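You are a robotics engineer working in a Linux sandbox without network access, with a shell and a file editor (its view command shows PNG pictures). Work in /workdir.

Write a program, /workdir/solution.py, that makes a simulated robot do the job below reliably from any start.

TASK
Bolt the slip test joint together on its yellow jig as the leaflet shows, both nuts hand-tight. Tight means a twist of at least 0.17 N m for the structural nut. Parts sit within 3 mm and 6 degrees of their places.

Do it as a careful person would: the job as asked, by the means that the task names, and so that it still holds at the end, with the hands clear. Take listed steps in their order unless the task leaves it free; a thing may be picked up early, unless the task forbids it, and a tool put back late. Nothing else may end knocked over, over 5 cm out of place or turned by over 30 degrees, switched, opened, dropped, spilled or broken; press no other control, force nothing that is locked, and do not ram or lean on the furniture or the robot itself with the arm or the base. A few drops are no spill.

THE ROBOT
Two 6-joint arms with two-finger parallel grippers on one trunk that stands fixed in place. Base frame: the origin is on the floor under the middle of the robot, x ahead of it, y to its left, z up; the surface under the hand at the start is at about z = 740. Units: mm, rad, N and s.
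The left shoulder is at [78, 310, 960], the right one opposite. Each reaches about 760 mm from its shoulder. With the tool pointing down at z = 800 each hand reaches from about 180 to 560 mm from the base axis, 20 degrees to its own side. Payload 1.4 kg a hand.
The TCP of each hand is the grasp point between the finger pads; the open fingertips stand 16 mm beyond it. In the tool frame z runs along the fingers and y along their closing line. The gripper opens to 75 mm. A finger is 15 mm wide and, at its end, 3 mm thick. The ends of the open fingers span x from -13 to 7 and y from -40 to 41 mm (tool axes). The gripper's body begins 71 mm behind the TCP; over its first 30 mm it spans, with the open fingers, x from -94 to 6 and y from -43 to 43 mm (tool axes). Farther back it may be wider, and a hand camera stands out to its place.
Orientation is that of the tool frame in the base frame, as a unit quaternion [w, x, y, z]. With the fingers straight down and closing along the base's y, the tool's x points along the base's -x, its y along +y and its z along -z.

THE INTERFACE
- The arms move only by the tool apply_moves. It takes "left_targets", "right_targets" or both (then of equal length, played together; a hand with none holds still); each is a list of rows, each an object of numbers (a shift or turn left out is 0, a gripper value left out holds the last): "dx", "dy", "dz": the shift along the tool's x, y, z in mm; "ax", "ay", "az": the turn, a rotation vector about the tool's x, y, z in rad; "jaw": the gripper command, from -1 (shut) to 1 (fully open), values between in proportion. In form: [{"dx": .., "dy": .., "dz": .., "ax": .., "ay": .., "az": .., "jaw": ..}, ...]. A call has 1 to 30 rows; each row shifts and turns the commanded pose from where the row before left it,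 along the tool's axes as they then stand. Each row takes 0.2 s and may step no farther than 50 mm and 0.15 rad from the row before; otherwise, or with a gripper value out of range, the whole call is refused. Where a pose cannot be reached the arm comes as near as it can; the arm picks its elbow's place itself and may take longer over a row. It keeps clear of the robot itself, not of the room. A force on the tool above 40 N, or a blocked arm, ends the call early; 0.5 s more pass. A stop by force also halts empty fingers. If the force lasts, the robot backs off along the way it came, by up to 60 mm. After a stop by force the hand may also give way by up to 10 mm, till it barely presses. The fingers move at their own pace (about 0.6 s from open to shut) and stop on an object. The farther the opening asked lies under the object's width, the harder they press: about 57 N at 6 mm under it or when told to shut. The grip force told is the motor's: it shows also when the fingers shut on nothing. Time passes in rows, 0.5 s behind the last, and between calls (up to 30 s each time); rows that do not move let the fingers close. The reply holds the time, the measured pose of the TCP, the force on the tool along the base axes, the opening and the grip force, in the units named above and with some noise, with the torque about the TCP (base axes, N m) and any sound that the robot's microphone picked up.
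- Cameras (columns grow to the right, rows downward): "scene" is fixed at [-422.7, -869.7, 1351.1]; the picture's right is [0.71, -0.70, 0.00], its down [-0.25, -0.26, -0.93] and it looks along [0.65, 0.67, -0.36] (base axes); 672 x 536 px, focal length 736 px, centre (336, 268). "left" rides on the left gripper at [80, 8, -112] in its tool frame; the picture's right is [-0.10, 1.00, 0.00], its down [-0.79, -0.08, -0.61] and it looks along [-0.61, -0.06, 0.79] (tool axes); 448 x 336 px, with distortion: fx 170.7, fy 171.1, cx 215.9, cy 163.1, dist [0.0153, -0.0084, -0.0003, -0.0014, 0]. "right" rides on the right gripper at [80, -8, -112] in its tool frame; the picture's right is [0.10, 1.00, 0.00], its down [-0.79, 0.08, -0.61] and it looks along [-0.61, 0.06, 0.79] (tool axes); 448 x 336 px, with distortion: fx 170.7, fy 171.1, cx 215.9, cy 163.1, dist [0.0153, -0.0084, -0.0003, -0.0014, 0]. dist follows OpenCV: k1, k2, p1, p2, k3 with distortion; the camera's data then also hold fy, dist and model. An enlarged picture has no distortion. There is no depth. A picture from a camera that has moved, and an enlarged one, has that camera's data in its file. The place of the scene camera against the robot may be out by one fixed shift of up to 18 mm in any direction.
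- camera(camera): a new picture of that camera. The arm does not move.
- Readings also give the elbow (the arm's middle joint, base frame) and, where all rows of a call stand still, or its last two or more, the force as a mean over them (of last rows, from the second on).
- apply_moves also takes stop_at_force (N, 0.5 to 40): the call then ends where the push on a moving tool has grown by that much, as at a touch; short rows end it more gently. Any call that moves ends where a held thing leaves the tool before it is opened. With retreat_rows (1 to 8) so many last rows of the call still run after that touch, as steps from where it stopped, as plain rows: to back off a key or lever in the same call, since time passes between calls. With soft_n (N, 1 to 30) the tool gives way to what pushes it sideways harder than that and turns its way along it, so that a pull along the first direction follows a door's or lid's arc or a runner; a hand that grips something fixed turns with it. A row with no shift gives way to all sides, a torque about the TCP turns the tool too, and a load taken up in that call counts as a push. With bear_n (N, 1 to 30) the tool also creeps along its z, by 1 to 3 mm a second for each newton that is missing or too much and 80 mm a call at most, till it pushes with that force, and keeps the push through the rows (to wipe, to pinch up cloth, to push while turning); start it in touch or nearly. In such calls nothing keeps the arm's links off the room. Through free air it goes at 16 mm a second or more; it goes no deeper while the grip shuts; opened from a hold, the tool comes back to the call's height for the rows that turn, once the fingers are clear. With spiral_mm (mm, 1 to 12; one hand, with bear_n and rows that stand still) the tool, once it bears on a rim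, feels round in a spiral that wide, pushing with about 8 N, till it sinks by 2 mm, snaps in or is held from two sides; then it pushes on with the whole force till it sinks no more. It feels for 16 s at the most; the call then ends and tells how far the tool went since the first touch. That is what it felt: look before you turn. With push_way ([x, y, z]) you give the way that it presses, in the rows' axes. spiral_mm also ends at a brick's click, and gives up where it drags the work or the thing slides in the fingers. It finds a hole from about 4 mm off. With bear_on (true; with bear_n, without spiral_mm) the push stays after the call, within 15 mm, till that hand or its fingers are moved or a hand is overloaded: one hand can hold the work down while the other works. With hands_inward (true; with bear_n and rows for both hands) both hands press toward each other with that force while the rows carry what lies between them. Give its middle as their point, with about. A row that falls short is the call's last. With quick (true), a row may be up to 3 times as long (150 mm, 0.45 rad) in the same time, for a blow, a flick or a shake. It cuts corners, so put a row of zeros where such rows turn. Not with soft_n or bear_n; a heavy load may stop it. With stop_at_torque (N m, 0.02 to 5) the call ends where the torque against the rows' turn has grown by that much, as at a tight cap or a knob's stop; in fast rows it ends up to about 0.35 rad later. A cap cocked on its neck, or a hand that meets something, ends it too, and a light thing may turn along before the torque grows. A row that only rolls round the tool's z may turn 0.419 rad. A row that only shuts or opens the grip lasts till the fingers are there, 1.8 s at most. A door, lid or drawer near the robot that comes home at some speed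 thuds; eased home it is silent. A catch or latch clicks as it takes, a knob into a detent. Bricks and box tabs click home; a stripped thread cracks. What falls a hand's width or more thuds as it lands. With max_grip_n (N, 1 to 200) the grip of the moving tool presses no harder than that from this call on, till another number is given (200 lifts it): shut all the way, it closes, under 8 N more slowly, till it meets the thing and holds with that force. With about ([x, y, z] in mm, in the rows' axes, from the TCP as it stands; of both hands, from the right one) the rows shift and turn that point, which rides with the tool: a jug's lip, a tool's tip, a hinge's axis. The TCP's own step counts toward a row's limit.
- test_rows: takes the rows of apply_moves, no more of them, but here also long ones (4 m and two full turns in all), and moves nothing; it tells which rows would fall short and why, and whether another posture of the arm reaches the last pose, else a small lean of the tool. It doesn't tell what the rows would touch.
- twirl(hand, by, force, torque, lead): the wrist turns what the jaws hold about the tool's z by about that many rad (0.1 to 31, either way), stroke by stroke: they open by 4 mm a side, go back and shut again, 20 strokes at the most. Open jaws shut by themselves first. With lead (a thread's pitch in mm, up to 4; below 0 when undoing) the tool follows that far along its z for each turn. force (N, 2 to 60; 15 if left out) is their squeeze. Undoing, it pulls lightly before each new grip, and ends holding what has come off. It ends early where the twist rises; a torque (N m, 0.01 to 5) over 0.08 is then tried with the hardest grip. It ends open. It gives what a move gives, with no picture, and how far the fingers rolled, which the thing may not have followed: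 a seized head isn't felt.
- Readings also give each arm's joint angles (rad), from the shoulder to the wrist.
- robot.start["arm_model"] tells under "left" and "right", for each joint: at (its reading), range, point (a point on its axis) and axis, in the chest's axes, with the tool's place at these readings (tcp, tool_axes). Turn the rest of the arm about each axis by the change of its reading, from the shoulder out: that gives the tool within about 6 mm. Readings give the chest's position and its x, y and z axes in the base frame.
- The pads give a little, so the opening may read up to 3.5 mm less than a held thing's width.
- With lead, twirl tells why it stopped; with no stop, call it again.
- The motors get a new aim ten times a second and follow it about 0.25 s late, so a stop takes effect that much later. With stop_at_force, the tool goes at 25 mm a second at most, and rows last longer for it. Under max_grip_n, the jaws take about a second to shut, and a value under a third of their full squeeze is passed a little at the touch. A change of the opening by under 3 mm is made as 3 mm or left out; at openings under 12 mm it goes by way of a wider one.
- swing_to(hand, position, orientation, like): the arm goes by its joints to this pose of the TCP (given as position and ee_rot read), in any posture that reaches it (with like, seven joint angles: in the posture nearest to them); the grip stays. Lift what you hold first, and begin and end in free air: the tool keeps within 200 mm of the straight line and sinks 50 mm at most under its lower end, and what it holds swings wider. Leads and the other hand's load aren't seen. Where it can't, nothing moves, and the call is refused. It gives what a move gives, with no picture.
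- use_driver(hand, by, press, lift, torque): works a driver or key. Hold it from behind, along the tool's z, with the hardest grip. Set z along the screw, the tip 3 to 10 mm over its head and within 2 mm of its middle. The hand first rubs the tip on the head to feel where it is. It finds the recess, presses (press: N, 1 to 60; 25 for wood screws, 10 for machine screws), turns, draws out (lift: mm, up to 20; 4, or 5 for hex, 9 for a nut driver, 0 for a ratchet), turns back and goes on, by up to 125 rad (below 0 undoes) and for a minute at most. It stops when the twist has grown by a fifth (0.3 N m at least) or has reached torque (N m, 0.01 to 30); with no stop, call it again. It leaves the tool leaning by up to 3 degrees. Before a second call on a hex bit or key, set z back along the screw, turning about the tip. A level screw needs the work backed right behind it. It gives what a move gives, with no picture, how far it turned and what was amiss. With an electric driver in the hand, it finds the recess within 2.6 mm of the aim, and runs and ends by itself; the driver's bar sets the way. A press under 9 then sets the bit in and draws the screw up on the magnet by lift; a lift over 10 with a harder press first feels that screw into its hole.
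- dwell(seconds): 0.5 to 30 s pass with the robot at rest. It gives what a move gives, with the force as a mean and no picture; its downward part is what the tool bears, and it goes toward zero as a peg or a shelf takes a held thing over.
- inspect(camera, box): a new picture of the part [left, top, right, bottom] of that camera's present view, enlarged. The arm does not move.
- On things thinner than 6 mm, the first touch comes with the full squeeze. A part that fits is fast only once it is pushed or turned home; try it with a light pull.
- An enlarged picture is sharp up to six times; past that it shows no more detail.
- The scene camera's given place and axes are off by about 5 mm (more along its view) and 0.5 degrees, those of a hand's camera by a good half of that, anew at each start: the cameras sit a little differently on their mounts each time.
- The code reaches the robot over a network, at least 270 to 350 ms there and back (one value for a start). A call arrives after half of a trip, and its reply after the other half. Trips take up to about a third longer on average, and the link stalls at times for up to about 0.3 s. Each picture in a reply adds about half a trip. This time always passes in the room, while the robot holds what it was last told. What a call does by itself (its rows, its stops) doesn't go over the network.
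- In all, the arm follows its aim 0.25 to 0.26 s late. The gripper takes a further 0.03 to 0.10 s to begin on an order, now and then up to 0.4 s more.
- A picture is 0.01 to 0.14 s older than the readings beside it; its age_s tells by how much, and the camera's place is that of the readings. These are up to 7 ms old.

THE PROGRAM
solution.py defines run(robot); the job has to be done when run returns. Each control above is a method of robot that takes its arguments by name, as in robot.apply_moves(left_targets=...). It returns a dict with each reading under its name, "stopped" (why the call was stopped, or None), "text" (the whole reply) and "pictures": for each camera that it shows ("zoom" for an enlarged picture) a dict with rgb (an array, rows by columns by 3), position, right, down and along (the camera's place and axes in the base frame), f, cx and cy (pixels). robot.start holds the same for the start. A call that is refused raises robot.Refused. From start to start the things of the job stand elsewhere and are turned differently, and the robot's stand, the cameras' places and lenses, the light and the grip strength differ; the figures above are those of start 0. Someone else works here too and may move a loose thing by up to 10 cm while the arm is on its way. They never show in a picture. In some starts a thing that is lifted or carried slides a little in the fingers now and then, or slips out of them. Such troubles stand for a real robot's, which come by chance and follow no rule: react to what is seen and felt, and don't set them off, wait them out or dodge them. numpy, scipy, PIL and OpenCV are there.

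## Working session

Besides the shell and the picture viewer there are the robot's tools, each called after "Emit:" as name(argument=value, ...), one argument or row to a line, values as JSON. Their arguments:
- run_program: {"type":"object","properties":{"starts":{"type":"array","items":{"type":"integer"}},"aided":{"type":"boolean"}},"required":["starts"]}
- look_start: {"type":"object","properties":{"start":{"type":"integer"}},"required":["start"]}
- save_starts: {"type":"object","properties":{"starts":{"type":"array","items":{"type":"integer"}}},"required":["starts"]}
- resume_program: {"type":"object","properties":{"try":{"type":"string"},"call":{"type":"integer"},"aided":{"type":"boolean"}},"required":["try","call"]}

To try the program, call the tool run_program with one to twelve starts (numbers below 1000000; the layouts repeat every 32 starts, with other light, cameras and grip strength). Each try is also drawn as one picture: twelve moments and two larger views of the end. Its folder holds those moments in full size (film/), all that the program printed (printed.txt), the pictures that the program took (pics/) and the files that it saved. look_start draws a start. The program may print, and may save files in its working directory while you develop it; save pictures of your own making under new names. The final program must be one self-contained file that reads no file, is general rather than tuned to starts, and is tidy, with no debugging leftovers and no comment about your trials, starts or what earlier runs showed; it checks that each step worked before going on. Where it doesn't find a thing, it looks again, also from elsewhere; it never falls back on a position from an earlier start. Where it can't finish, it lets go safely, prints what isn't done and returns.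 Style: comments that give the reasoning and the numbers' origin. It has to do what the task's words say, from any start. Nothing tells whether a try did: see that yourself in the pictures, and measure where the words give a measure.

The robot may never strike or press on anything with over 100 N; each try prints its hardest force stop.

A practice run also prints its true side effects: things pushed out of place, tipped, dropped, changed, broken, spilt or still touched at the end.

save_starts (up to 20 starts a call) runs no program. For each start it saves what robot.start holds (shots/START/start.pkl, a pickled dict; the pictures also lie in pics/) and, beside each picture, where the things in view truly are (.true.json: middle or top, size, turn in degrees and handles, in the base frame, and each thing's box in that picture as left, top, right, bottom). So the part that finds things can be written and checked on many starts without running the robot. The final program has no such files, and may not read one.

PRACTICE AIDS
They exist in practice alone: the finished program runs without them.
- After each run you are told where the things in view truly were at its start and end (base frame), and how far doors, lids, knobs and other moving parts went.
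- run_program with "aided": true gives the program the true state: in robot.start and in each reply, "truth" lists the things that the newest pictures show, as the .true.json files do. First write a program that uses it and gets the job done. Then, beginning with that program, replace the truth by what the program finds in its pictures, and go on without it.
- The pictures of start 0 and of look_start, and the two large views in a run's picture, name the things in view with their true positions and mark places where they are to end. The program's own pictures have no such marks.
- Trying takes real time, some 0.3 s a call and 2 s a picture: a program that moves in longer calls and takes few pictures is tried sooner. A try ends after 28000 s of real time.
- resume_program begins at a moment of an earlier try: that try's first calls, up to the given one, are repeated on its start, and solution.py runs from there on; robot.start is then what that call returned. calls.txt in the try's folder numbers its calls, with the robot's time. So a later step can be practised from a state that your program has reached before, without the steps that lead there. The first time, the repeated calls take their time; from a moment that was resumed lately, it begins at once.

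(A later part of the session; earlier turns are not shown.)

```bash
cd /workdir; cat src/h_plan.py
```

```text
# ---------------------------------------------------------------------------
# Choosing grasps. Most places are too far for a hand that points straight down,
# so every heading and tilt is weighed by its reach and by the room round it.
# ---------------------------------------------------------------------------

LEAST_MARGIN = 0.01  # rad
TILTS = np.r_[-30:30:10, 30:45:5, 45:67:3] * DEG
ROUND = np.arange(0, 360, 10) * DEG
ENDWISE = (np.pi / 2, -np.pi / 2)
CAMERA = np.array([80.0, 0.0, -112.0])
PAD = np.array([(x, 0, z) for x in np.linspace(-7.5, 6.5, 15) for z in np.linspace(-10, 16, 27)])


def hand_points(opening):
    """Points on the fingertips, on the rest of the fingers, and on the hand with its camera and wrist."""
    def fingers(levels, count):
        rings = [[np.interp(-z, -FINGER[:, 0], finger_rings(opening, side)[:, k, axis]) for axis in range(3)]
                 for side in (1, -1) for z in levels for k in range(4)]
        rings = np.reshape(rings, (-1, 4, 3))
        return np.linspace(rings[:, :2], rings[:, [3, 2]], count).reshape(-1, 3)

    def grid(xs, ys, zs):
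        return np.array([(x, y, z) for x in xs for y in ys for z in zs], float)

    camera = grid((-13, 13), (-21, 0, 21), (-13, 0, 13)) @ about(1, -38 * DEG).T + [86, 0, -120]
    return (fingers((16, 12, 8, 3, -3), 3), fingers((-11, -20, -30, -42, -56, -71), 5),
            np.vstack([grid(range(-94, 7, 20), (-43, -21, 0, 21, 43), (-71, -101)), camera,
                       grid((10, 30, 50), (-10, 10), (-120, -135)),
                       grid((-84, -44, -4), (-40, 0, 40), (-165, -205))]))


class Grip:
    """Ways to hold a part across one of its widths: tool poses in the part's frame, each with a cost.

    The hand may come askew by some pairs of a turn and a lean (degrees): the fingers
    then line the part up as they close.
    """

    def __init__(self, kind, width, opening, ways, turns=(), leans=()):
        self.width, self.opening = width, opening
        self.skews = np.array([(a, b) for a in (0, *turns, *np.negative(turns))
                               for b in (0, *leans, *np.negative(leans))]) * DEG
        # Only the pads may touch the part.
        shut, fingers, edges = np.vstack(hand_points(width)), fingers_shape(width), kind.shape.edges[::3, :3]
        ways = [(T, cost) for T, cost in ways if not kind.shape.contains(apply(T, shut), 0.5).any()
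                and not (kind is BOLT and fingers.contains(apply(inverse(T), edges)).any())]
        self.tools = np.array([T for T, _ in ways])
        self.costs = np.array([cost for _, cost in ways])


def rim_way(heading, tilt, thickness, corner, cost=0.0, along=0.0):
    """The pads' middle on the sides of a flat part, with their lowest corner at a height over its underside.

    It costs more as the camera nears the plane of the part's top, since it then can't tell how the part leans.
    """
    R = hand_turn(heading, tilt)
    pad = PAD @ R.T
    height = corner - pad[:, 2].min()
    touch = pad[np.abs(pad[:, 2] + height - thickness / 2) <= thickness / 2].mean(0)
    T = pose([-touch[0], along - touch[1], height], R)
    return T, cost + (14 / max(apply(T, CAMERA)[2] - thickness, 4)) ** 3


def axis_grasp(heading, tilt, height, depth):
    """A point of the pads, so deep beyond the TCP, on a bolt's axis."""
    return pose([0, 0, height], hand_turn(heading, tilt)) @ pose([0, 0, -depth])


def plate_grips(kind, thickness, corners):
    """With the fingers wide, so that they may come askew, or else narrow for a plate that lies close to another."""
    def ways(extra):
        return [rim_way(heading, tilt, thickness, corner, extra + cost + (along / 22) ** 2, along)
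                for heading in ENDWISE for tilt in TILTS for along in (0, 15, -15, 30, -30) for corner, cost in corners]

    return [Grip(kind, 50, 74, ways(0), (7, 14, 21)), Grip(kind, 50, 59, ways(2), (6,))]


def lying_ways(heights, depth=11.5):
    return [(axis_grasp(heading, tilt * DEG, height, depth), 0) for heading in ENDWISE
            for tilt in range(-180, 180, 4) for height in heights]


# The hand's height is good to about 2 mm, so thin parts are taken with the pads' corner below them
# where there is room. The shallower grasps serve on a flat surface, or at the end of the arm's reach.
NUT_GRIP = Grip(NUT, 24, 44, [rim_way(heading, tilt, 13, 3) for heading in ROUND[::6] for tilt in TILTS[:-2]], (8, 16, 24))
GRIPS = {
    WASHER: [Grip(WASHER, 30, 50, [rim_way(heading, tilt, 4, corner, cost) for heading in ROUND
                                   for tilt in TILTS[:-4] for corner, cost in ((-3.5, 0), (0, 3))])],
    NUT: [NUT_GRIP],
    COVER: plate_grips(COVER, 6, ((-3, 0), (0.5, 2))),
    PULL: plate_grips(PULL, 10, ((-1, 0), (1.5, 0.5))),
    BOLT: [Grip(BOLT, 16, 32, [(axis_grasp(heading, tilt, height, depth), cost) for heading in ROUND for tilt in TILTS
                               for height, depth, cost in ((32, 4, 0), (43, 6, 0.4), (50, 10, 2), (52, 13, 5))], (4,))],
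}
LYING_GRIPS = {
    BOLT: [Grip(BOLT, 16, 32, lying_ways((24, 34, 44)), (10, 20), (10,)),
           Grip(BOLT, 27.7, 42, lying_ways((5,)), (10, 20), (10, 20))],
    NUT: [Grip(NUT, 27.7, 44, lying_ways((6.5,), 9), (10, 20), (10,))],
}
# From how high over its seat a part may be let go, where the fingers have no room lower down.
DROPS = {WASHER: 6, NUT: 0, COVER: 5, PULL: 3, BOLT: 3}


def grips_at(kind, T):
    return LYING_GRIPS.get(kind, GRIPS[kind]) if T[2, 2] < 0.5 else GRIPS[kind]


def hover(tools):
    """Where the hand takes its first look at a grasp: above it and, if tilted, a little short of it."""
    return poses(tools[..., :3, 3] + 60 * UP - tools[..., :3, 2] * [35, 35, 0], tools[..., :3, :3])


def room(ground, tools, opening, spare=0):
    """How far (mm) the hand could sink from each of some poses, with so much to spare at its sides."""
    least = np.full(len(tools), np.inf)
    for points, reach, gap in zip(hand_points(opening), (2, 4, 6), (0, 3, 4)):
        world = np.float32(points) @ np.float32(tools[:, :3, :3]).transpose(0, 2, 1) + np.float32(tools[:, None, :3, 3])
        least = np.minimum(least, (world[..., 2] - ground.under(world, reach + spare)).min(1) - gap)
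    return least


def strain(arm, ground, tools, opening, rise=0.0):
    """The cost of some tool poses that may be raised by so much; endless where they can't be had."""
    cost = np.full(len(tools), np.inf)
    index = np.flatnonzero((np.abs(tools[:, 2, 1]) < 0.4) & (tools[:, 2, 2] < -0.35))
    margin = np.minimum(arm.margin(tools[index]), arm.margin(hover(tools[index])))
    index, margin = index[margin > LEAST_MARGIN], margin[margin > LEAST_MARGIN]
    # The surfaces' heights are known to a millimetre, and a fingertip may brush them.
    lack = -room(ground, tools[index], opening) - 1
    index, margin, lack = index[lack <= rise], margin[lack <= rise], lack[lack <= rise]
    cramped = room(ground, tools[index], opening, 4) < -np.maximum(lack, 0) - 2
    # Beyond 40 degrees or so the camera sees flat parts too nearly edge on.
    cost[index] = (0.3 / margin) ** 2 + cramped + ((tilt_of(tools[index]) - 20 * DEG) / (35 * DEG)) ** 2
    return cost


def skewed(tools, skew):
    """Tool poses turned about the upright, and leant sideways, at the fingertips."""
    tips = tools[..., :3, 3] + 11 * tools[..., :3, 2]
    R = about(2, skew[0]) @ rotation(skew[1] * unit(np.cross(tools[..., :3, 1], UP) + 1e-9)) @ tools[..., :3, :3]
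    return poses(tips - 11 * R[..., 2], R)


def taking(arm, ground, grip, part):
    """For each way to hold a part, the cost of taking it where it is, and the skew that this needs."""
    tools = part.pose @ grip.tools
    costs = np.array([strain(arm, ground, skewed(tools, skew), grip.opening) + skew @ skew / (15 * DEG) ** 2
                      for skew in grip.skews])
    for failed in part.failed:
        # What has failed once is likely to fail again, and so is all that is much like it.
        apart = np.linalg.norm((tools - failed) * [3, 3, 3, 1 / 12], axis=(1, 2))
        costs += 3 * np.exp(-apart ** 2)
    return costs.min(0) + grip.costs, grip.skews[costs.argmin(0)]


def stroking(arm, ground, tools, axis):
    """The cost and the angle of the best clockwise stroke, of up to half a turn, from each of some tool poses."""
    angles = np.arange(0, 181, 15) * DEG
    costs = np.maximum.accumulate([strain(arm, ground, turned(tools, -angle, axis), NUT_GRIP.opening) for angle in angles])
    costs, angles = costs[2:] + 8 / angles[2:, None], angles[2:]
    return costs.min(0), angles[costs.argmin(0)]


def leaving(arm, ground, kind, T, grasps, width):
    """For some ways to hold a part, the cost of leaving it at a pose, and the turn about its axis for that."""
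    turns = poses(np.zeros(3), about(2, ROUND if kind is NUT else ROUND[::36 // kind.alike]))
    costs = np.array([strain(arm, ground, T @ turn @ grasps, NUT_GRIP.opening if kind is NUT else width + 10, DROPS[kind])
                      for turn in turns])
    if kind is NUT:
        # It has to be turned by a flat before it is let go.
        costs = np.max([np.roll(costs, step, 0) for step in range(7)], 0)
    return costs.min(0), turns[costs.argmin(0)]


class Move:
    """One arm takes a part in one way, for its seat or else for a stop on the mat."""

    def __init__(self, cost, part, arm, grip, way, skew, stop=None):
        self.cost, self.part, self.arm, self.grip, self.skew, self.stop = cost, part, arm, grip, skew, stop
        self.grasp = grip.tools[way]

    @property
    def tool(self):
        return skewed(self.part.pose @ self.grasp, self.skew)


class Planner:
    """Ways to get a part of some kind to a seat, at once or by way of a stop on the mat."""

    def __init__(self, arms, ground, kind, seat, jig):
        self.arms, self.ground, self.kind, self.seat, self.jig = arms, ground, kind, seat, jig
        self.fitting = cache(self.fitting)

    def fitting(self, arm, grip):
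        """For each way to hold the part, the cost of fitting it. That takes a steadier hand than picking it up."""
        cost = 1.5 * leaving(arm, self.ground, self.kind, self.seat, grip.tools, grip.width)[0]
        # A bolt that is held far from the side swings in the fingers as its head meets the pocket's rim.
        return cost + (self.kind is BOLT) * np.interp(tilt_of(grip.tools), (48 * DEG, 58 * DEG), (0, 6))

    def stops(self):
        """Poses on the mat in front of the jig at which the part would lie free, each with the cost from there on."""
        kind, ground = self.kind, self.ground
        patch = np.mgrid[-70:71:10, -70:71:10, :1].reshape(3, -1).T
        places = [place for place in apply(self.jig.pose, [(x, y, 2) for x in (-210, -150) for y in (-80, 0, 80)])
                  if ground.under(place + patch, 6).max() < TABLE + 4]
        for place, stance in ((place, stance) for place in places for stance in kind.stances):
            stops, rests = [pose(place, yaw) @ stance for yaw in ROUND[::6]], []
            for stop in stops[:max(6 // kind.alike, 1) if stance[2, 2] > 0.5 else 6]:
                costs = [strain(arm, ground, stop @ grip.tools, grip.opening) + grip.costs + self.fitting(arm, grip)
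                         for arm in self.arms for grip in grips_at(kind, stop)]
                # A stop from which the seat can't be reached still beats leaving the part where it is.
                rests.append(min(200, *map(np.min, costs)))
            yield from zip(stops, cycle(rests))

    def first_move(self, parts):
        """The first move of the easiest way for any of some parts, or None."""
        first = {(part, arm, grip): taking(arm, self.ground, grip, part)
                 for part in parts for arm in self.arms for grip in grips_at(self.kind, part.pose)}
        first = {key: value for key, value in first.items() if np.isfinite(value[0]).any()}

        def moves(onward, stop=None):
            for (part, arm, grip), (cost, skews) in first.items():
                total = cost + onward(arm, grip)
                way = total.argmin()
                yield Move(total[way], part, arm, grip, way, skews[way], stop)

        options = list(moves(self.fitting))
        if options and min(move.cost for move in options) > 6:
            for stop, rest in self.stops():
                options += moves(lambda arm, grip: 2.6 + rest + strain(arm, self.ground, stop @ grip.tools, grip.width + 10),
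                                 stop)
        return min((move for move in options if np.isfinite(move.cost)), key=lambda move: move.cost, default=None)


HOOK_OPENING = 40.0  # both fingers then fit between the rack's rails


def hook(arms, ground, part):
    """For a plate out of easy reach: a cost, an arm, and a tool pose (in the plate's frame) behind its far side."""
    away = 0.0 if part.pose[0, 0] > 0 else np.pi
    top = part.kind.corners[:, 2].max()
    tools = []
    for tilt in TILTS[TILTS > 0]:
        R = hand_turn(0, tilt)
        for corner in (-2, 1):
            # The finger's sloping front edge passes the plate's upper edge by 5 mm.
            place = np.array([30 + (top - corner) * np.tan(tilt), 0, corner]) - R @ [6.5, 0, 16]
            tools.append(pose(turn=away) @ pose(place, R))
    tools = np.array(tools)
    costs = np.array([strain(arm, ground, part.pose @ tools, HOOK_OPENING) for arm in arms])
    which, way = np.unravel_index(costs.argmin(), costs.shape)
    return costs.min(), arms[which], tools[way]
```

```bash
cd /workdir; cat src/i_work.py
```

```text
# ---------------------------------------------------------------------------
# Moving about, looking for things, and carrying them.
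# ---------------------------------------------------------------------------

NEEDED = {BOLT: 2, WASHER: 4, COVER: 2, PULL: 2, NUT: 2}
# The upper half of a hand camera's picture, which the fingers leave free, in three enlargements.
TILES = ((116, 1, 316, 151), (18, 1, 218, 151), (214, 1, 414, 151))


class Setback(Exception):
    """A step didn't work out, and the job goes on from a new look at things."""


class Blocked(Setback):
    """The hand, its fingers or what they hold didn't get to their aim."""


class Impasse(Exception):
    """Trying again would be of no use."""


class Worker:
    def __init__(self, robot):
        belief = Belief()
        self.scene = Scene(belief)
        self.arms = self.right, self.left = [Arm(robot, side, belief) for side in ("right", "left")]
        self.out = None  # the arm that is over the table; the other one waits aside
        self.checked = []
        self.jig = self.last_seen = None

    def ground(self, but=None):
        ground = Ground([thing for thing in self.scene.things if thing is not but])
        if self.jig:
            # Beyond the plates' rack, other people's things may lie about.
            ground.fence(rectangle(1100, 500, 550, self.jig.pose[1, 3] + 465 + 250), TABLE + 70)
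        return ground

    # -- moving about ---------------------------------------------------------------------------

    def travel(self, arm, goal, opening=None):
        """Goes by the joints, on the lowest arch that clears everything."""
        if self.out not in (None, arm):
            self.park()
        self.out = arm
        ground = self.ground()
        share = np.linspace(0, 1, 40)[:, None]
        start, end = (arm.chain.joints(T)[0] for T in (arm.pose, goal))
        direct = arm.chain.forward(start + share * (end - start))[0]
        inward = unit((arm.chain.base - direct[:, :3, 3]) * [1, 1, 0])
        ends = [np.linalg.norm(direct[:, :3, 3] - direct[k, :3, 3], axis=1) for k in (0, -1)]
        options = []
        for up, back in ((0, 0), (20, 10), (45, 25), (40, 70), (80, 50), (120, 90)):
            path = poses(direct[:, :3, 3] + np.sin(np.pi * share) ** 0.6 * (up * UP + back * inward), direct[:, :3, :3])
            free = room(ground, path, max(arm.opening, opening or 0), 6)
            if arm.held:
                load = apply(arm.in_hand, arm.held.corners) @ path[:, :3, :3].transpose(0, 2, 1) + path[:, None, :3, 3]
                free = np.minimum(free, (load[..., 2] - ground.under(load, 14)).min(1))
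            # Near its ends the way can't be roomier than they are.
            wanted = np.minimum(22, np.minimum(free[0] + 0.2 * ends[0], free[-1] + 0.2 * ends[1]) - 4)
            margin = arm.margin(path)
            options.append((max((wanted - free).max(), 0) + 100 * (margin.min() < min(0.1, *margin[[0, -1]]) - 0.02), path))
        dbg(" travel", arm.side, goal[:3, 3], [round(float(o[0])) for o in options])  #dbg
        arm.follow(min(options, key=lambda option: option[0])[1], opening=opening)
        arm.trim()

    def rise(self, arm):
        """Straight up till what is held is off any bolt, and then back a little."""
        start, ground = arm.pose, self.ground()
        free, height = room(ground, start[None], arm.opening, 6)[0], 18
        if arm.held:
            load = apply(start @ arm.in_hand, np.r_[arm.held.corners, arm.held.spots])
            free = min(free, load[:, 2].min() - ground.under(load, 10).max())
            height = max(height, 6 - free)
        if free > 45:
            return
        with suppress(OutOfReach):
            arm.glide(shifted(start, height * UP), shifted(hover(start), max(height - 50, 0) * UP), pace=0.45)
            arm.trim()

    def steer(self, arm, goal, heights, look, tolerance):
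        """Comes down to goal(height) for one height after another, with a look at each.

        Joints that turn back stick and slip. So a miss is made up for on the next step down,
        and at the last height by a small hop.
        """
        for height in heights:
            arm.glide(goal(height), pace=0.6 if height > 12 else 0.35)
            look()
            dbg("  at", float(height), "miss", deg6(arm.miss(goal(height))), "lead", deg6(arm.lead), "F", arm.force)  #dbg
            # On the first step the arm's sag is not yet made up for.
            if arm.miss(goal(height))[2] < (-12 if height == heights[0] else -7):
                raise Blocked("the hand came down on something")
            arm.trim()
        for _ in range(2):
            if size_of(arm.miss(goal(height))) > tolerance:
                arm.glide(goal(height + 7), goal(height), pace=0.25)
                look()
                dbg("  hop", float(height), "miss", deg6(arm.miss(goal(height))), "lead", deg6(arm.lead), "F", arm.force)  #dbg
                arm.trim(0.5)

    def park(self):
        arm = self.out
        if arm:
            self.travel(arm, pose([270, np.sign(arm.chain.base[1]) * 450, 1000], DOWN), FULLY_OPEN)
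            self.out = None

    # -- looking --------------------------------------------------------------------------------

    def take_bearings(self, arm):
        """A whole picture of the fixtures tells how the hand truly stands in this posture."""
        view = arm.photo()
        for fixture in self.scene.fixtures():
            if fixture.kind not in (TUB, LEAFLET) and self.scene.measure(arm, view, fixture, 120) is False:
                self.scene.find_again(arm, view, fixture)
        return view

    def overlook(self, x, y, arm=None):
        """Takes a hand to where its camera has a place on the table in the upper half of its picture."""
        out, tilt = (np.interp(x, (300, 490, 700), values) for values in ((290, 400, 470), (-8, 13, 35)))
        arm = arm or (self.right if y < 0 else self.left)
        # An arm that would be stretched stays up to 150 mm more to its own side.
        places = np.array([out, y, 950]) + np.outer(np.arange(0, 151, 15), [0, np.sign(arm.chain.base[1]), 0])
        goals = poses(places, hand_turn(0, tilt * DEG))
        self.travel(arm, goals[np.minimum(arm.margin(goals), 0.15).argmax()], FULLY_OPEN)
        if arm not in self.checked and arm.find_fingers():
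            self.checked.append(arm)
            dbg("fingers", (arm.mount - arm.stated_mount)[:3, 3])  #dbg
        return arm, self.take_bearings(arm)

    def missing(self):
        return [kind for kind, count in NEEDED.items() if self.scene.count(kind) < count]

    def scan(self, arm, kinds, fallen=False, needed=SURE_FIT):
        """Looks for missing parts that lie flat and then, if one may have fallen, for such as lean on something."""
        def look_in(view, fallen):
            self.scene.discover(arm, view, [kind for kind in kinds if kind in self.missing()], area, None, fallen, needed)

        area = (240, 825, self.jig.pose[1, 3] - 520, self.jig.pose[1, 3] + 480)  # as far as the hands can take things
        views = []
        for box in TILES:
            if set(kinds) & set(self.missing()):
                views.append(arm.photo(box))
                for fixture in self.scene.fixtures():
                    if fixture.kind in (JIG, TRAY):
                        self.scene.measure(arm, views[-1], fixture, 150)
                look_in(views[-1], False)
        for view in views if fallen else ():
            look_in(view, True)

    def find_fixtures(self, kinds, areas, places, arm=None):
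        """Looks for some fixtures from the first place, and from the others till the first of them is found."""
        for x, y in places:
            looking, view = self.overlook(x, y, arm)
            for kind in kinds:
                if not self.scene.loose(kind):
                    self.scene.discover(looking, view, [kind], areas[kind], SQUARE)
            if self.scene.loose(kinds[0]):
                break

    def survey(self):
        """The jig is in the middle, bolts, washers and nuts are to its right, and the plates to its left."""
        self.find_fixtures([JIG], {JIG: (370, 730, -270, 270)}, ((490, -100), (490, 100), (650, -100), (650, 100)))
        if not self.scene.loose(JIG):
            raise Impasse("the jig is not to be seen")
        self.jig = self.scene.loose(JIG)[0]
        place = self.jig.pose[:2, 3]
        areas = {kind: round_about(place + offset, 135)
                 for kind, offset in ((TRAY, (0, -260)), (TUB, (50, -490)), (RACK, (0, 270)), (LEAFLET, (180, 0)))}
        for x, y, arm, fixtures, kinds in (
                (490, -260, self.right, (TRAY, TUB), (BOLT, WASHER, NUT)),
                (700, -260, self.right, (TRAY, TUB), (BOLT, WASHER, NUT)),
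                (700, -30, self.right, (LEAFLET,), (BOLT, WASHER, NUT)),
                (490, 260, self.left, (RACK,), (COVER, PULL, BOLT)),
                (700, 260, self.left, (RACK, LEAFLET), (COVER, PULL, BOLT))):
            places = [(x + dx, place[1] + y + dy) for dx, dy in ((0, 0), (-90, 70), (90, -70))]
            self.find_fixtures(fixtures, areas, places, arm)
            self.scan(arm, kinds)
        for kind in self.missing():
            self.search(kind)

    def search(self, kind, near=None):
        """Looks for missing parts of a kind from one place after another, beginning near a given one."""
        for other, count in NEEDED.items():
            # Where there are too many of a sort, one of them was mistaken.
            for part in self.scene.loose(other) if self.scene.count(other) > count else ():
                self.scene.remove(part)
        middle = self.jig.pose[1, 3]
        if near is None:
            near = self.jig.pose[:3, 3] + [0, 260 if kind in (COVER, PULL) else -260, 0]
        places = [(x, middle + y) for y in (-330, -170, 0, 170, 330) for x in (330, 560, 720)]
        places = [near[:2]] + sorted(places, key=lambda place: np.linalg.norm(place - near[:2]))
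        # On the second round a fainter likeness will do; a close look comes before any grasp.
        for doubtful, (x, y) in product((0, 0.09), places):
            if kind in self.missing():
                self.scan(self.overlook(x, float(np.clip(y, -480, 480)))[0], NEEDED, True, SURE_FIT - doubtful)

    def sight(self, arm, part):
        """A close look at one loose part, and if need be a wider one."""
        if self.scene.measure(arm, arm.close_up(part.corners, 9), part):
            return
        part.loosen(spread(6, 6, 2, 1, 1, 8))
        if not self.scene.measure(arm, arm.close_up(part.corners, 22), part):
            self.last_seen = part.middle
            self.scene.forget(part)
            raise Setback(f"a {part.kind.name} isn't where it was")

    # -- carrying -------------------------------------------------------------------------------

    def close_in(self, arm, part, tool, opening):
        """Brings the open hand to a pose at a part, which is given as a function of where that is seen."""
        def marks():
            return np.vstack([part.corners, apply(tool(), [0, 0, -100])])

        def look():
            self.sight(arm, part)
            if part.kind is not kind or np.abs(marks() - planned).max() > 10:
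                raise Setback(f"the {part.kind.name} lies otherwise than thought")

        kind, planned = part.kind, marks()
        self.travel(arm, hover(tool()), opening)
        self.take_bearings(arm)
        look()
        self.steer(arm, lambda height: shifted(tool(), height * UP), (16, 0), look, 1.7)

    def take(self, move):
        arm, part, grip = move.arm, move.part, move.grip
        dbg("take", part.kind.name, part.middle, arm.side, "cost", float(move.cost), "ht", ht(move.tool), "skew", move.skew / DEG, "stop" if move.stop is not None else "")  #dbg
        try:
            self.close_in(arm, part, lambda: move.tool, grip.opening)
            arm.set_opening(0)
            dbg("  shut", arm.opening, deg6(arm.miss(move.tool)))  #dbg
            # The pads give, so that a width reads up to 3.5 mm short.
            if not grip.width - 5 < arm.opening < grip.width + 1.5:
                raise Blocked(f"the fingers didn't close on the {part.kind.name}")
        except Blocked:
            part.loosen(spread(4, 4, 0.5, 0.5, 0.5, 8))
            part.failed.append(part.pose @ move.grasp)
            raise
        # The fingers centre the part along their closing line only.
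        in_hand = shifted(inverse(move.grasp), arm.miss(move.tool)[:3] @ arm.pose[:3, :3] * [1, 0, 1])
        arm.held, arm.in_hand, arm.width = part.kind, in_hand, grip.width
        self.scene.remove(part)
        self.rise(arm)
        self.watch(arm)

    def watch(self, arm, things=()):
        """A close look at the held part, and at the things that it is to go on. Tells which of these showed."""
        points = [apply(arm.pose @ arm.in_hand, arm.held.corners)] + [t.corners for t in things if t.kind.mass]
        if things and len(points) == 1:
            points.append(apply(self.jig.pose, upright(rectangle(50, 110), 15, 25)))
        for border in (8, 35):
            if arm.has_slipped():
                raise Setback("the part has slipped out of the fingers")
            view = arm.close_up(np.vstack(points), border)
            if arm.find_held(view, [thing.body for thing in self.scene.things]):
                break
            dbg("  HELD NOT SEEN")  #dbg
        return [self.scene.measure(arm, view, thing, 40) for thing in things]

    def let_go(self, arm):
        arm.set_opening(min(arm.opening + 14, FULLY_OPEN))
        arm.held = None
        self.rise(arm)

    def set_down(self, arm, stop):
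        """Puts the held part on the mat, to be taken anew."""
        kind = arm.held

        def goal(height):
            return shifted(stop @ inverse(arm.in_hand), height * UP)

        self.travel(arm, hover(goal(0)))
        self.take_bearings(arm)
        self.steer(arm, goal, (10,), lambda: self.watch(arm), 4)
        arm.glide(goal(max(-2, -room(self.ground(), goal(0)[None], arm.width + 10)[0])), pace=0.2)
        self.let_go(arm)
        self.sight(arm, self.scene.add(kind, stop, spread(3, 3, 0.7, 0.3, 0.3, 5)))

    def put_aside(self, arm, planner):
        """Sets the held part down where it is easily taken anew, or else right under the hand."""
        ground, T = planner.ground, arm.pose @ arm.in_hand
        load = apply(T, arm.held.corners)
        options = [(1e6, shifted(T, (ground.under(load).max() - load[:, 2].min()) * UP))]
        for stop, rest in planner.stops():
            # Where the fingers have no room lower down, it may fall the last 8 mm onto the mat.
            options.append((rest + strain(arm, ground, (stop @ inverse(arm.in_hand))[None], arm.width + 10, 8)[0], stop))
        dbg("put aside", float(min(o[0] for o in options)))  #dbg
        self.set_down(arm, min(options, key=lambda option: option[0])[1])

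    def slide_nearer(self, part):
        """Hooks the fingers behind a plate, and draws it toward the robot as far as the way is free."""
        cost, arm, tool = hook(self.arms, self.ground(), part)
        toward = -part.pose[:3, 0] * np.sign(part.pose[0, 0])
        others = self.ground(part)
        near_side = apply(part.pose, np.mgrid[:1, -60:61:5, :1].reshape(3, -1).T) + 25 * toward
        ways = np.arange(0, 151, 5)
        blocked = others.under(near_side + ways[:, None, None] * toward, 2).max(1) > part.pose[2, 3] + 2
        way = min(ways[blocked], default=150) - 25  # a finger has to fit in front of it
        dbg("slide", part.middle, "cost", float(cost), ht(part.pose @ tool), way)  #dbg
        if not np.isfinite(cost) or way < 30:
            return False
        self.close_in(arm, part, lambda: part.pose @ tool, HOOK_OPENING)
        end = shifted(part.pose @ tool, (way + 5) * toward)
        part.put(shifted(part.pose, way * toward), spread(7, 4, 0.5, 0.3, 0.3, 4))
        arm.glide(end, pace=0.25)
        dbg("  slid miss", deg6(arm.miss(end)), "F", arm.force)  #dbg
        arm.glide(shifted(end, 18 * UP - 6 * toward), hover(end), pace=0.45)
        self.sight(arm, part)
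        return True
```

```bash
cd /workdir; cat src/j_job.py
```

```text
# ---------------------------------------------------------------------------
# The job, as the leaflet has it.
# ---------------------------------------------------------------------------

POCKET_TOP, BOLT_TOP = 23.2, 70.3  # over the jig's foot
PITCH = 2.0  # of M16
# The task asks for 0.17 N m. Joint friction and side forces blur the torque by about 0.1 N m.
HAND_TIGHT = 0.35
# The chamfers catch a part from 2.5 mm off. One that lands beside them slides away from the shoulder as the
# soft arm presses on, so it is aimed 1 mm short. Later tries add shifts (mm) along the camera's line of sight,
# which is least sure, first toward the shoulder, and then across it.
RETRIES = ((0, 0), (2, 0), (-2.5, 0), (0, 0), (4, 0), (-4.5, 0), (0, 2.5), (0, -2.5))


class Seat:
    """A part's place on the jig: y along it, the height of the part's underside, and its turn."""

    def __init__(self, kind, y, z, yaw=0.0):
        self.kind, self.y = kind, y
        self.pose = pose([0, y, z], yaw)
        self.rise = (POCKET_TOP if kind is BOLT else BOLT_TOP) - z  # so high over the seat, the part is free


SEATS = [Seat(BOLT, 30, 15), Seat(BOLT, -30, 15), Seat(WASHER, 30, 25), Seat(WASHER, -30, 25), Seat(COVER, 0, 29),
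         Seat(PULL, 62, 35, np.pi), Seat(PULL, -62, 35), Seat(COVER, 0, 45),
         Seat(WASHER, 30, 51), Seat(WASHER, -30, 51), Seat(NUT, 30, 55), Seat(NUT, -30, 55)]


class Job(Worker):
    def __init__(self, robot):
        super().__init__(robot)
        self.fitted, self.done = {}, []
        self.misses = 0  # of the present seat

    def bolts(self, seat):
        """The bolts that a part goes over."""
        return [thing for other, thing in self.fitted.items()
                if other.kind is BOLT and seat.kind is not BOLT and other.y * seat.y >= 0]

    def target(self, seat):
        T = self.jig.pose @ seat.pose
        if seat.kind in (WASHER, NUT):
            T[:2, 3] = apply(self.bolts(seat)[0].pose, [0, 0, 50])[:2]
        return T

    def planner(self, seat):
        return Planner(self.arms, self.ground(), seat.kind, self.target(seat), self.jig)

    def way_in(self, arm, seat):
        """The cost of fitting the part as it is held, and its turn for that."""
        cost, turn = leaving(arm, self.ground(), seat.kind, self.target(seat), inverse(arm.in_hand)[None], arm.width)
        return cost[0], turn[0]

    def fetch(self, seat):
        """Gets a part into a hand that can bring it to its seat."""
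        kind = seat.kind
        if self.out and self.out.held and self.misses in (3, 6, 9):
            # The hold may be to blame for so many misses.
            self.put_aside(self.out, self.planner(seat))
        for _ in range(6):
            if self.out and self.out.held:
                if np.isfinite(self.way_in(self.out, seat)[0]):
                    return self.out
                self.put_aside(self.out, self.planner(seat))
            known = self.scene.loose(kind)
            self.search(kind, self.last_seen)
            self.last_seen = None
            parts = self.scene.loose(kind)
            if not parts:
                raise Impasse(f"no {kind.name} is to be seen")
            # A part that was lost or has missed its seat goes first, as it may lie on others or in their way.
            found = [part for part in parts
                     if part not in known or (np.abs(apply(inverse(self.jig.pose), part.middle)[:2]) < (60, 140)).all()]
            planner = self.planner(seat)
            move = found and planner.first_move(found) or planner.first_move(parts)
            nearest = min(parts, key=lambda part: part.middle[0])
            if kind in (COVER, PULL) and nearest.middle[0] > 520:
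                if (move is None or move.cost > (7 if nearest.middle[0] > 610 else 14)) and self.slide_nearer(nearest):
                    continue
            if move is None:
                # They may have been mistaken, so they are looked for anew.
                for part in parts:
                    self.scene.forget(part)
                raise Setback(f"no {kind.name} is within reach")
            self.take(move)
            if move.stop is not None:
                self.set_down(move.arm, move.stop)
        raise Setback(f"no hold on a {kind.name} would do")

    def lower(self, arm, seat):
        """Takes the held part over its bolts or into its pocket: a nut onto the bolt's tip, all else to the seat."""
        cost, turn = self.way_in(arm, seat)
        things = [self.jig] + self.bolts(seat)
        inward = unit((arm.chain.base - self.target(seat)[:3, 3]) * [1, 1, 0])

        def goal(height):
            return shifted(self.target(seat) @ turn @ inverse(arm.in_hand), height * UP)

        def short(height):
            T, (along, across) = goal(height), RETRIES[self.misses % len(RETRIES)]
            sight = np.cross(T[:3, 1], UP)
            # The arm is stiffest along its fingers, so a tilted hand wedges a bolt's head against the far chamfer.
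            early = 1 + (seat.kind is BOLT) * np.interp(tilt_of(T), (25 * DEG, 55 * DEG), (0, 1.6))
            return shifted(T, early * inward + along * np.copysign(1, sight @ inward) * sight + across * T[:3, 1])

        def look():
            if False in self.watch(arm, things)[:1]:
                self.take_bearings(arm)

        def sinks(aim, heights, enough):
            """Aims ever lower till all of the part is low enough. The arm gives about 1 N for each millimetre."""
            for height in heights:
                arm.glide(*([aim(seat.rise + 3)] if height == heights[0] and aim is short else []), aim(height), pace=0.2)
                self.watch(arm, things)
                T = arm.pose @ arm.in_hand
                off = T[:3, 3] - self.target(seat)[:3, 3]
                dbg("  lowered to", float(height), "off", off, "lean", lean_of(T) / DEG, "enough", float(enough), "F", arm.force, tru(seat.kind, arm))  #dbg
                if np.hypot(*off[:2]) > 3.8:
                    return False
                if off[2] + lean_of(T) * seat.kind.radius / 2 < enough:
                    return True
            return False

        dbg("offer", seat.kind.name, seat.y, "cost", float(cost), "ht", ht(goal(0)), "margin", arm.margin(goal(seat.rise)))  #dbg
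        for bolt in things[1:]:
            bolt.loosen(spread(0.2, 0.2, 0.1, 0.3, 0.3, 1))
        if seat.kind in (COVER, PULL):
            # A plate hides what is under it, so the bolts are first looked at from beside them.
            self.travel(arm, shifted(goal(seat.rise + 30), [-60, 0, 0]))
            self.take_bearings(arm)
            view = arm.close_up(apply(self.jig.pose, upright(rectangle(100, 150), 15, 70)))
            for thing in [self.jig, *self.fitted.values()]:
                self.scene.measure(arm, view, thing, 60)
            arm.glide(goal(seat.rise + 30), pace=0.6)
            arm.trim()
        else:
            self.travel(arm, goal(seat.rise + 34))
            self.take_bearings(arm)
        look()
        self.steer(arm, short, (seat.rise + 18, seat.rise + 7), look, 1.9)
        back = short(seat.rise + 12)
        if seat.kind is NUT:
            entered = sinks(short, (seat.rise - 4, seat.rise - 8), seat.rise - 1)
        else:
            # Where the fingers have no room lower down, the part slides the last bit by itself.
            drop = max(-1, *(0.5 - room(self.ground(), goal(0)[None], arm.width + gap)[0] for gap in (0, 12)))
            entered = (sinks(short, (seat.rise - 7, seat.rise - 13), seat.rise - 4)
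                       and sinks(goal, (drop, drop - 5), drop + 4.5 + 2 * min(self.misses, 3)))
        if not entered:
            arm.glide(back, pace=0.3)
            raise Blocked(f"the {seat.kind.name} doesn't go down")

    def on_seat(self, arm, seat, T):
        """Looks, if need be from further back too, whether a part that was let go near a pose lies on its seat."""
        target = self.target(seat)
        period = 2 * np.pi / seat.kind.alike
        target = target @ pose(turn=period * np.round(yaw_of(inverse(target) @ T) / period))
        part = self.scene.add(seat.kind, target, spread(1, 1, 2, 2, 2, 3), self.jig)
        for again in (False, True):
            if again:
                with suppress(Halted):
                    self.overlook(*target[:2, 3], arm)
                part.put(target, spread(1.5, 1.5, 4, 4, 4, 4), self.jig)
            view = arm.close_up(np.vstack([part.corners] + [bolt.corners for bolt in self.bolts(seat)]), 14)
            for thing in [self.jig] + self.bolts(seat):
                self.scene.measure(arm, view, thing, 60)
            seen = self.scene.measure(arm, view, part)
            off = untwist(part.pose @ inverse(target), target[:3, 3])
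            dbg("confirm", seat.kind.name, seat.y, seen, deg6(off), tru(seat.kind, arm))  #dbg
            if seen and off[2] < 3 and lean_of(part.pose) < 4 * DEG:
                # A bolt's head has only half a millimetre of play in its pocket.
                off *= [0, 0, 0, 0, 0, 1] if seat.kind is BOLT else [1, 1, 0, 0, 0, 1]
                part.put(twist(off, target[:3, 3]) @ target, spread(0.35, 0.35, 0.2, 0.2, 0.2, 1.5), self.jig)
                self.fitted[seat] = part
                return True
        if seen:
            part.put(part.pose, spread(1, 1, 1, 2, 2, 3))
        else:
            self.scene.remove(part)
        return False

    # -- the nuts -------------------------------------------------------------------------------

    def stroke(self, arm, seat, angle, height):
        """Turns a nut clockwise from a height over its seat. Tells whether the twist stopped it."""
        axis, start = self.target(seat)[:3, 3], arm.wanted
        # Till the thread has taken, the hand leans on the nut by 2 mm of the arm's give.
        sink = np.linspace(0, angle * PITCH / (2 * np.pi), 12) + 2 * (height > seat.rise - 4.5) * (np.arange(12) > 0)
        path = arc(start, turned(start, -angle, axis), -angle, axis)
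        path[:, 2, 3] -= sink
        # A stop takes effect 0.25 s late, so the hand goes slowly wherever the nut may come to bear.
        pace = 0.3 if height - sink[-1] < 0.7 else 0.7 if height > seat.rise - 4.5 else 1.2
        try:
            arm.follow(path, pace, stop_at_torque=HAND_TIGHT)
        except Halted as halt:
            if "torque" not in str(halt):
                raise
            return True
        dbg("  stroke", angle / DEG, "miss", deg6(arm.miss(path[-1])), "F", arm.force, "M", arm.torque)  #dbg
        return False

    def note_nut(self, seat, height, yaw):
        T = pose(self.target(seat)[:3, 3] + height * UP, yaw)
        self.fitted[seat].put(T, spread(0.4, 0.4, 0.7, 1, 1, 4), self.jig)

    def nut_height(self, seat):
        return self.fitted[seat].pose[2, 3] - self.target(seat)[2, 3]

    def look_at_nut(self, arm, seat):
        nut, cover = self.fitted[seat], self.fitted[SEATS[7]]
        view = arm.close_up(np.r_[nut.corners, cover.corners], 6)
        for thing in (cover, self.bolts(seat)[0]):
            self.scene.measure(arm, view, thing, 60)
        seen = self.scene.measure(arm, view, nut)
        dbg("  nut", seen, nut.pose[:3, 3] - self.target(seat)[:3, 3], "lean", lean_of(nut.pose) / DEG, "yaw", yaw_of(nut.pose) / DEG, tru(NUT, arm), tru(JIG, arm))  #dbg

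    def start_nut(self, arm, seat):
        """Gives the nut on the bolt's tip its first stroke. Come what may, it is then let go and not pulled at."""
        T = arm.pose @ arm.in_hand
        height, before = T[2, 3] - self.target(seat)[2, 3], arm.pose
        angle = stroking(arm, self.ground(), before[None], self.target(seat)[:3, 3])[1][0]
        arm.held = None
        self.fitted[seat] = self.scene.add(NUT, T, spread(1, 1, 1, 1, 1, 1))
        try:
            self.stroke(arm, seat, angle, height)
        finally:
            self.note_nut(seat, min(height, seat.rise - 2.5), yaw_of(arm.pose @ inverse(before) @ T))
        arm.set_opening(NUT_GRIP.opening)

    def run_down(self, seat):
        """Turns a started nut down stroke by stroke, since no hand reaches the bolts upright enough to twirl it."""
        nut = self.fitted[seat]

        def best_stroke(arm, turns=(0,)):
            grasps = np.concatenate([pose(turn=turn) @ NUT_GRIP.tools for turn in turns])
            tools = pose(nut.pose[:3, 3], yaw_of(nut.pose)) @ grasps
            costs, angles = stroking(arm, self.ground(nut), tools, nut.pose[:3, 3])
            return costs.min(), grasps[costs.argmin()], angles[costs.argmin()]

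        def tool(height=0):
            return pose(nut.pose[:3, 3] + height * UP, yaw_of(nut.pose)) @ grasp

        arm = min(self.arms, key=lambda arm: best_stroke(arm, ROUND[:6:2])[0] + 0.6 * (arm is not self.out))
        at_nut = arm is self.out and np.linalg.norm(arm.pose[:3, 3] - nut.middle) < 25
        stops = 0
        # The thread is under eight turns long, and a stroke is at least a flat.
        for _ in range(48):
            cost, grasp, angle = best_stroke(arm)
            dbg(" regrip", arm.side, ht(tool()), "cost", float(cost), angle / DEG)  #dbg
            if not np.isfinite(cost):
                raise Setback("the nut is out of reach")
            if at_nut:
                back = wrap(yaw_of(tool() @ inverse(arm.wanted)) - np.pi / 2) + np.pi / 2
                arm.follow(arc(arm.wanted, tool(1), back, nut.pose[:3, 3]), 1.4)
                self.look_at_nut(arm, seat)
                arm.trim(0.5)
                dbg("  back, miss", deg6(arm.miss(tool())))  #dbg
                if size_of(arm.miss(tool())) > 2:
                    arm.glide(tool())
            else:
                if self.out:
                    self.rise(self.out)
                self.travel(arm, hover(tool()), NUT_GRIP.opening)
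                self.take_bearings(arm)
                self.look_at_nut(arm, seat)
                self.steer(arm, tool, (22, 0), lambda: self.look_at_nut(arm, seat), 2)
                at_nut = True
            arm.set_opening(0)
            dbg("  shut", arm.opening, deg6(arm.miss(tool())), "F", arm.force, "M", arm.torque)  #dbg
            if arm.opening < NUT_GRIP.width - 5:
                self.last_seen = nut.middle
                self.scene.remove(self.fitted.pop(seat))
                raise Setback("the nut is not on its bolt")
            height, yaw, before = self.nut_height(seat), yaw_of(nut.pose), arm.pose
            stopped = self.stroke(arm, seat, angle, height)
            turn = wrap(yaw_of(arm.pose @ inverse(before)) + np.pi / 2) - np.pi / 2
            self.note_nut(seat, height + turn * PITCH / (2 * np.pi), yaw + turn)
            arm.set_opening(NUT_GRIP.opening)
            dbg("  turned", turn / DEG, stopped)  #dbg
            # It is tight when it sits on its washer, and a fresh grip meets the twist again at once.
            stops = (stops + 1 if -turn < 15 * DEG else 1) if stopped else 0
            if stops >= 2 and self.nut_height(seat) < 1.8:
                self.rise(arm)
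                self.look_at_nut(arm, seat)  #dbg
                return
            if stops >= 4:
                raise Setback("the nut jams on its thread")
        raise Setback("the nut doesn't run down")

    # -- the whole job --------------------------------------------------------------------------

    def fit_part(self, seat):
        if seat not in self.fitted:
            arm = self.fetch(seat)
            try:
                self.lower(arm, seat)
            except Blocked:
                self.misses += 1
                raise
            if seat.kind is NUT:
                self.start_nut(arm, seat)
            else:
                T = arm.pose @ arm.in_hand
                self.let_go(arm)
                if not self.on_seat(arm, seat, T):
                    raise Setback(f"the {seat.kind.name} is not on its seat")
        if seat.kind is NUT:
            self.run_down(seat)

    def recover(self, seat):
        """Gets the hand clear after a setback, and takes note of a part that has slipped out."""
        arm = self.out
        if arm is None:
            return
        T = None
        if arm.held:
            arm.set_opening(0)
            if arm.has_slipped():
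                T, arm.held = arm.pose @ arm.in_hand, None
                self.last_seen = T[:3, 3]
        if not arm.held and arm.opening < FULLY_OPEN - 5:
            arm.set_opening(min(arm.opening + 14, FULLY_OPEN))
        self.rise(arm)
        if T is not None and seat.kind is not NUT and np.hypot(*(T - self.target(seat))[:2, 3]) < 12:
            self.on_seat(arm, seat, T)

    def work(self):
        self.survey()
        for seat in SEATS:
            if seat in self.fitted: self.done.append(seat); continue  #dbg
            checkpoint(self)  #dbg
            self.misses, trouble = 0, None
            for _ in range(12):
                try:
                    if trouble:
                        self.recover(seat)
                    self.fit_part(seat)
                    break
                except (Setback, Halted) as setback:
                    dbg("SETBACK", setback)  #dbg
                    trouble = setback
            else:
                raise trouble
            self.done.append(seat)

    def stand_back(self):
        """Leaves nothing in the hands, and takes them away from the work."""
        for _ in range(3):
            try:
                if self.out and self.out.held and not self.out.has_slipped():
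                    self.rise(self.out)
                    self.put_aside(self.out, self.planner(SEATS[len(self.done)]))
                elif self.out and len(self.done) < len(SEATS):
                    self.let_go(self.out)
                return self.park()
            except (Setback, Halted):
                continue


def run(robot):
    job = Job(robot)
    restore(job)  #dbg
    try:
        job.work()
    except Exception as reason:  # whatever ends the job, the hands are still to be emptied and taken away
        dbg("STOPPED", _tb.format_exc())  #dbg
        print(f"Stopped: {reason}. Not done:", ", ".join(seat.kind.name for seat in SEATS if seat not in job.done))
    job.stand_back()
```

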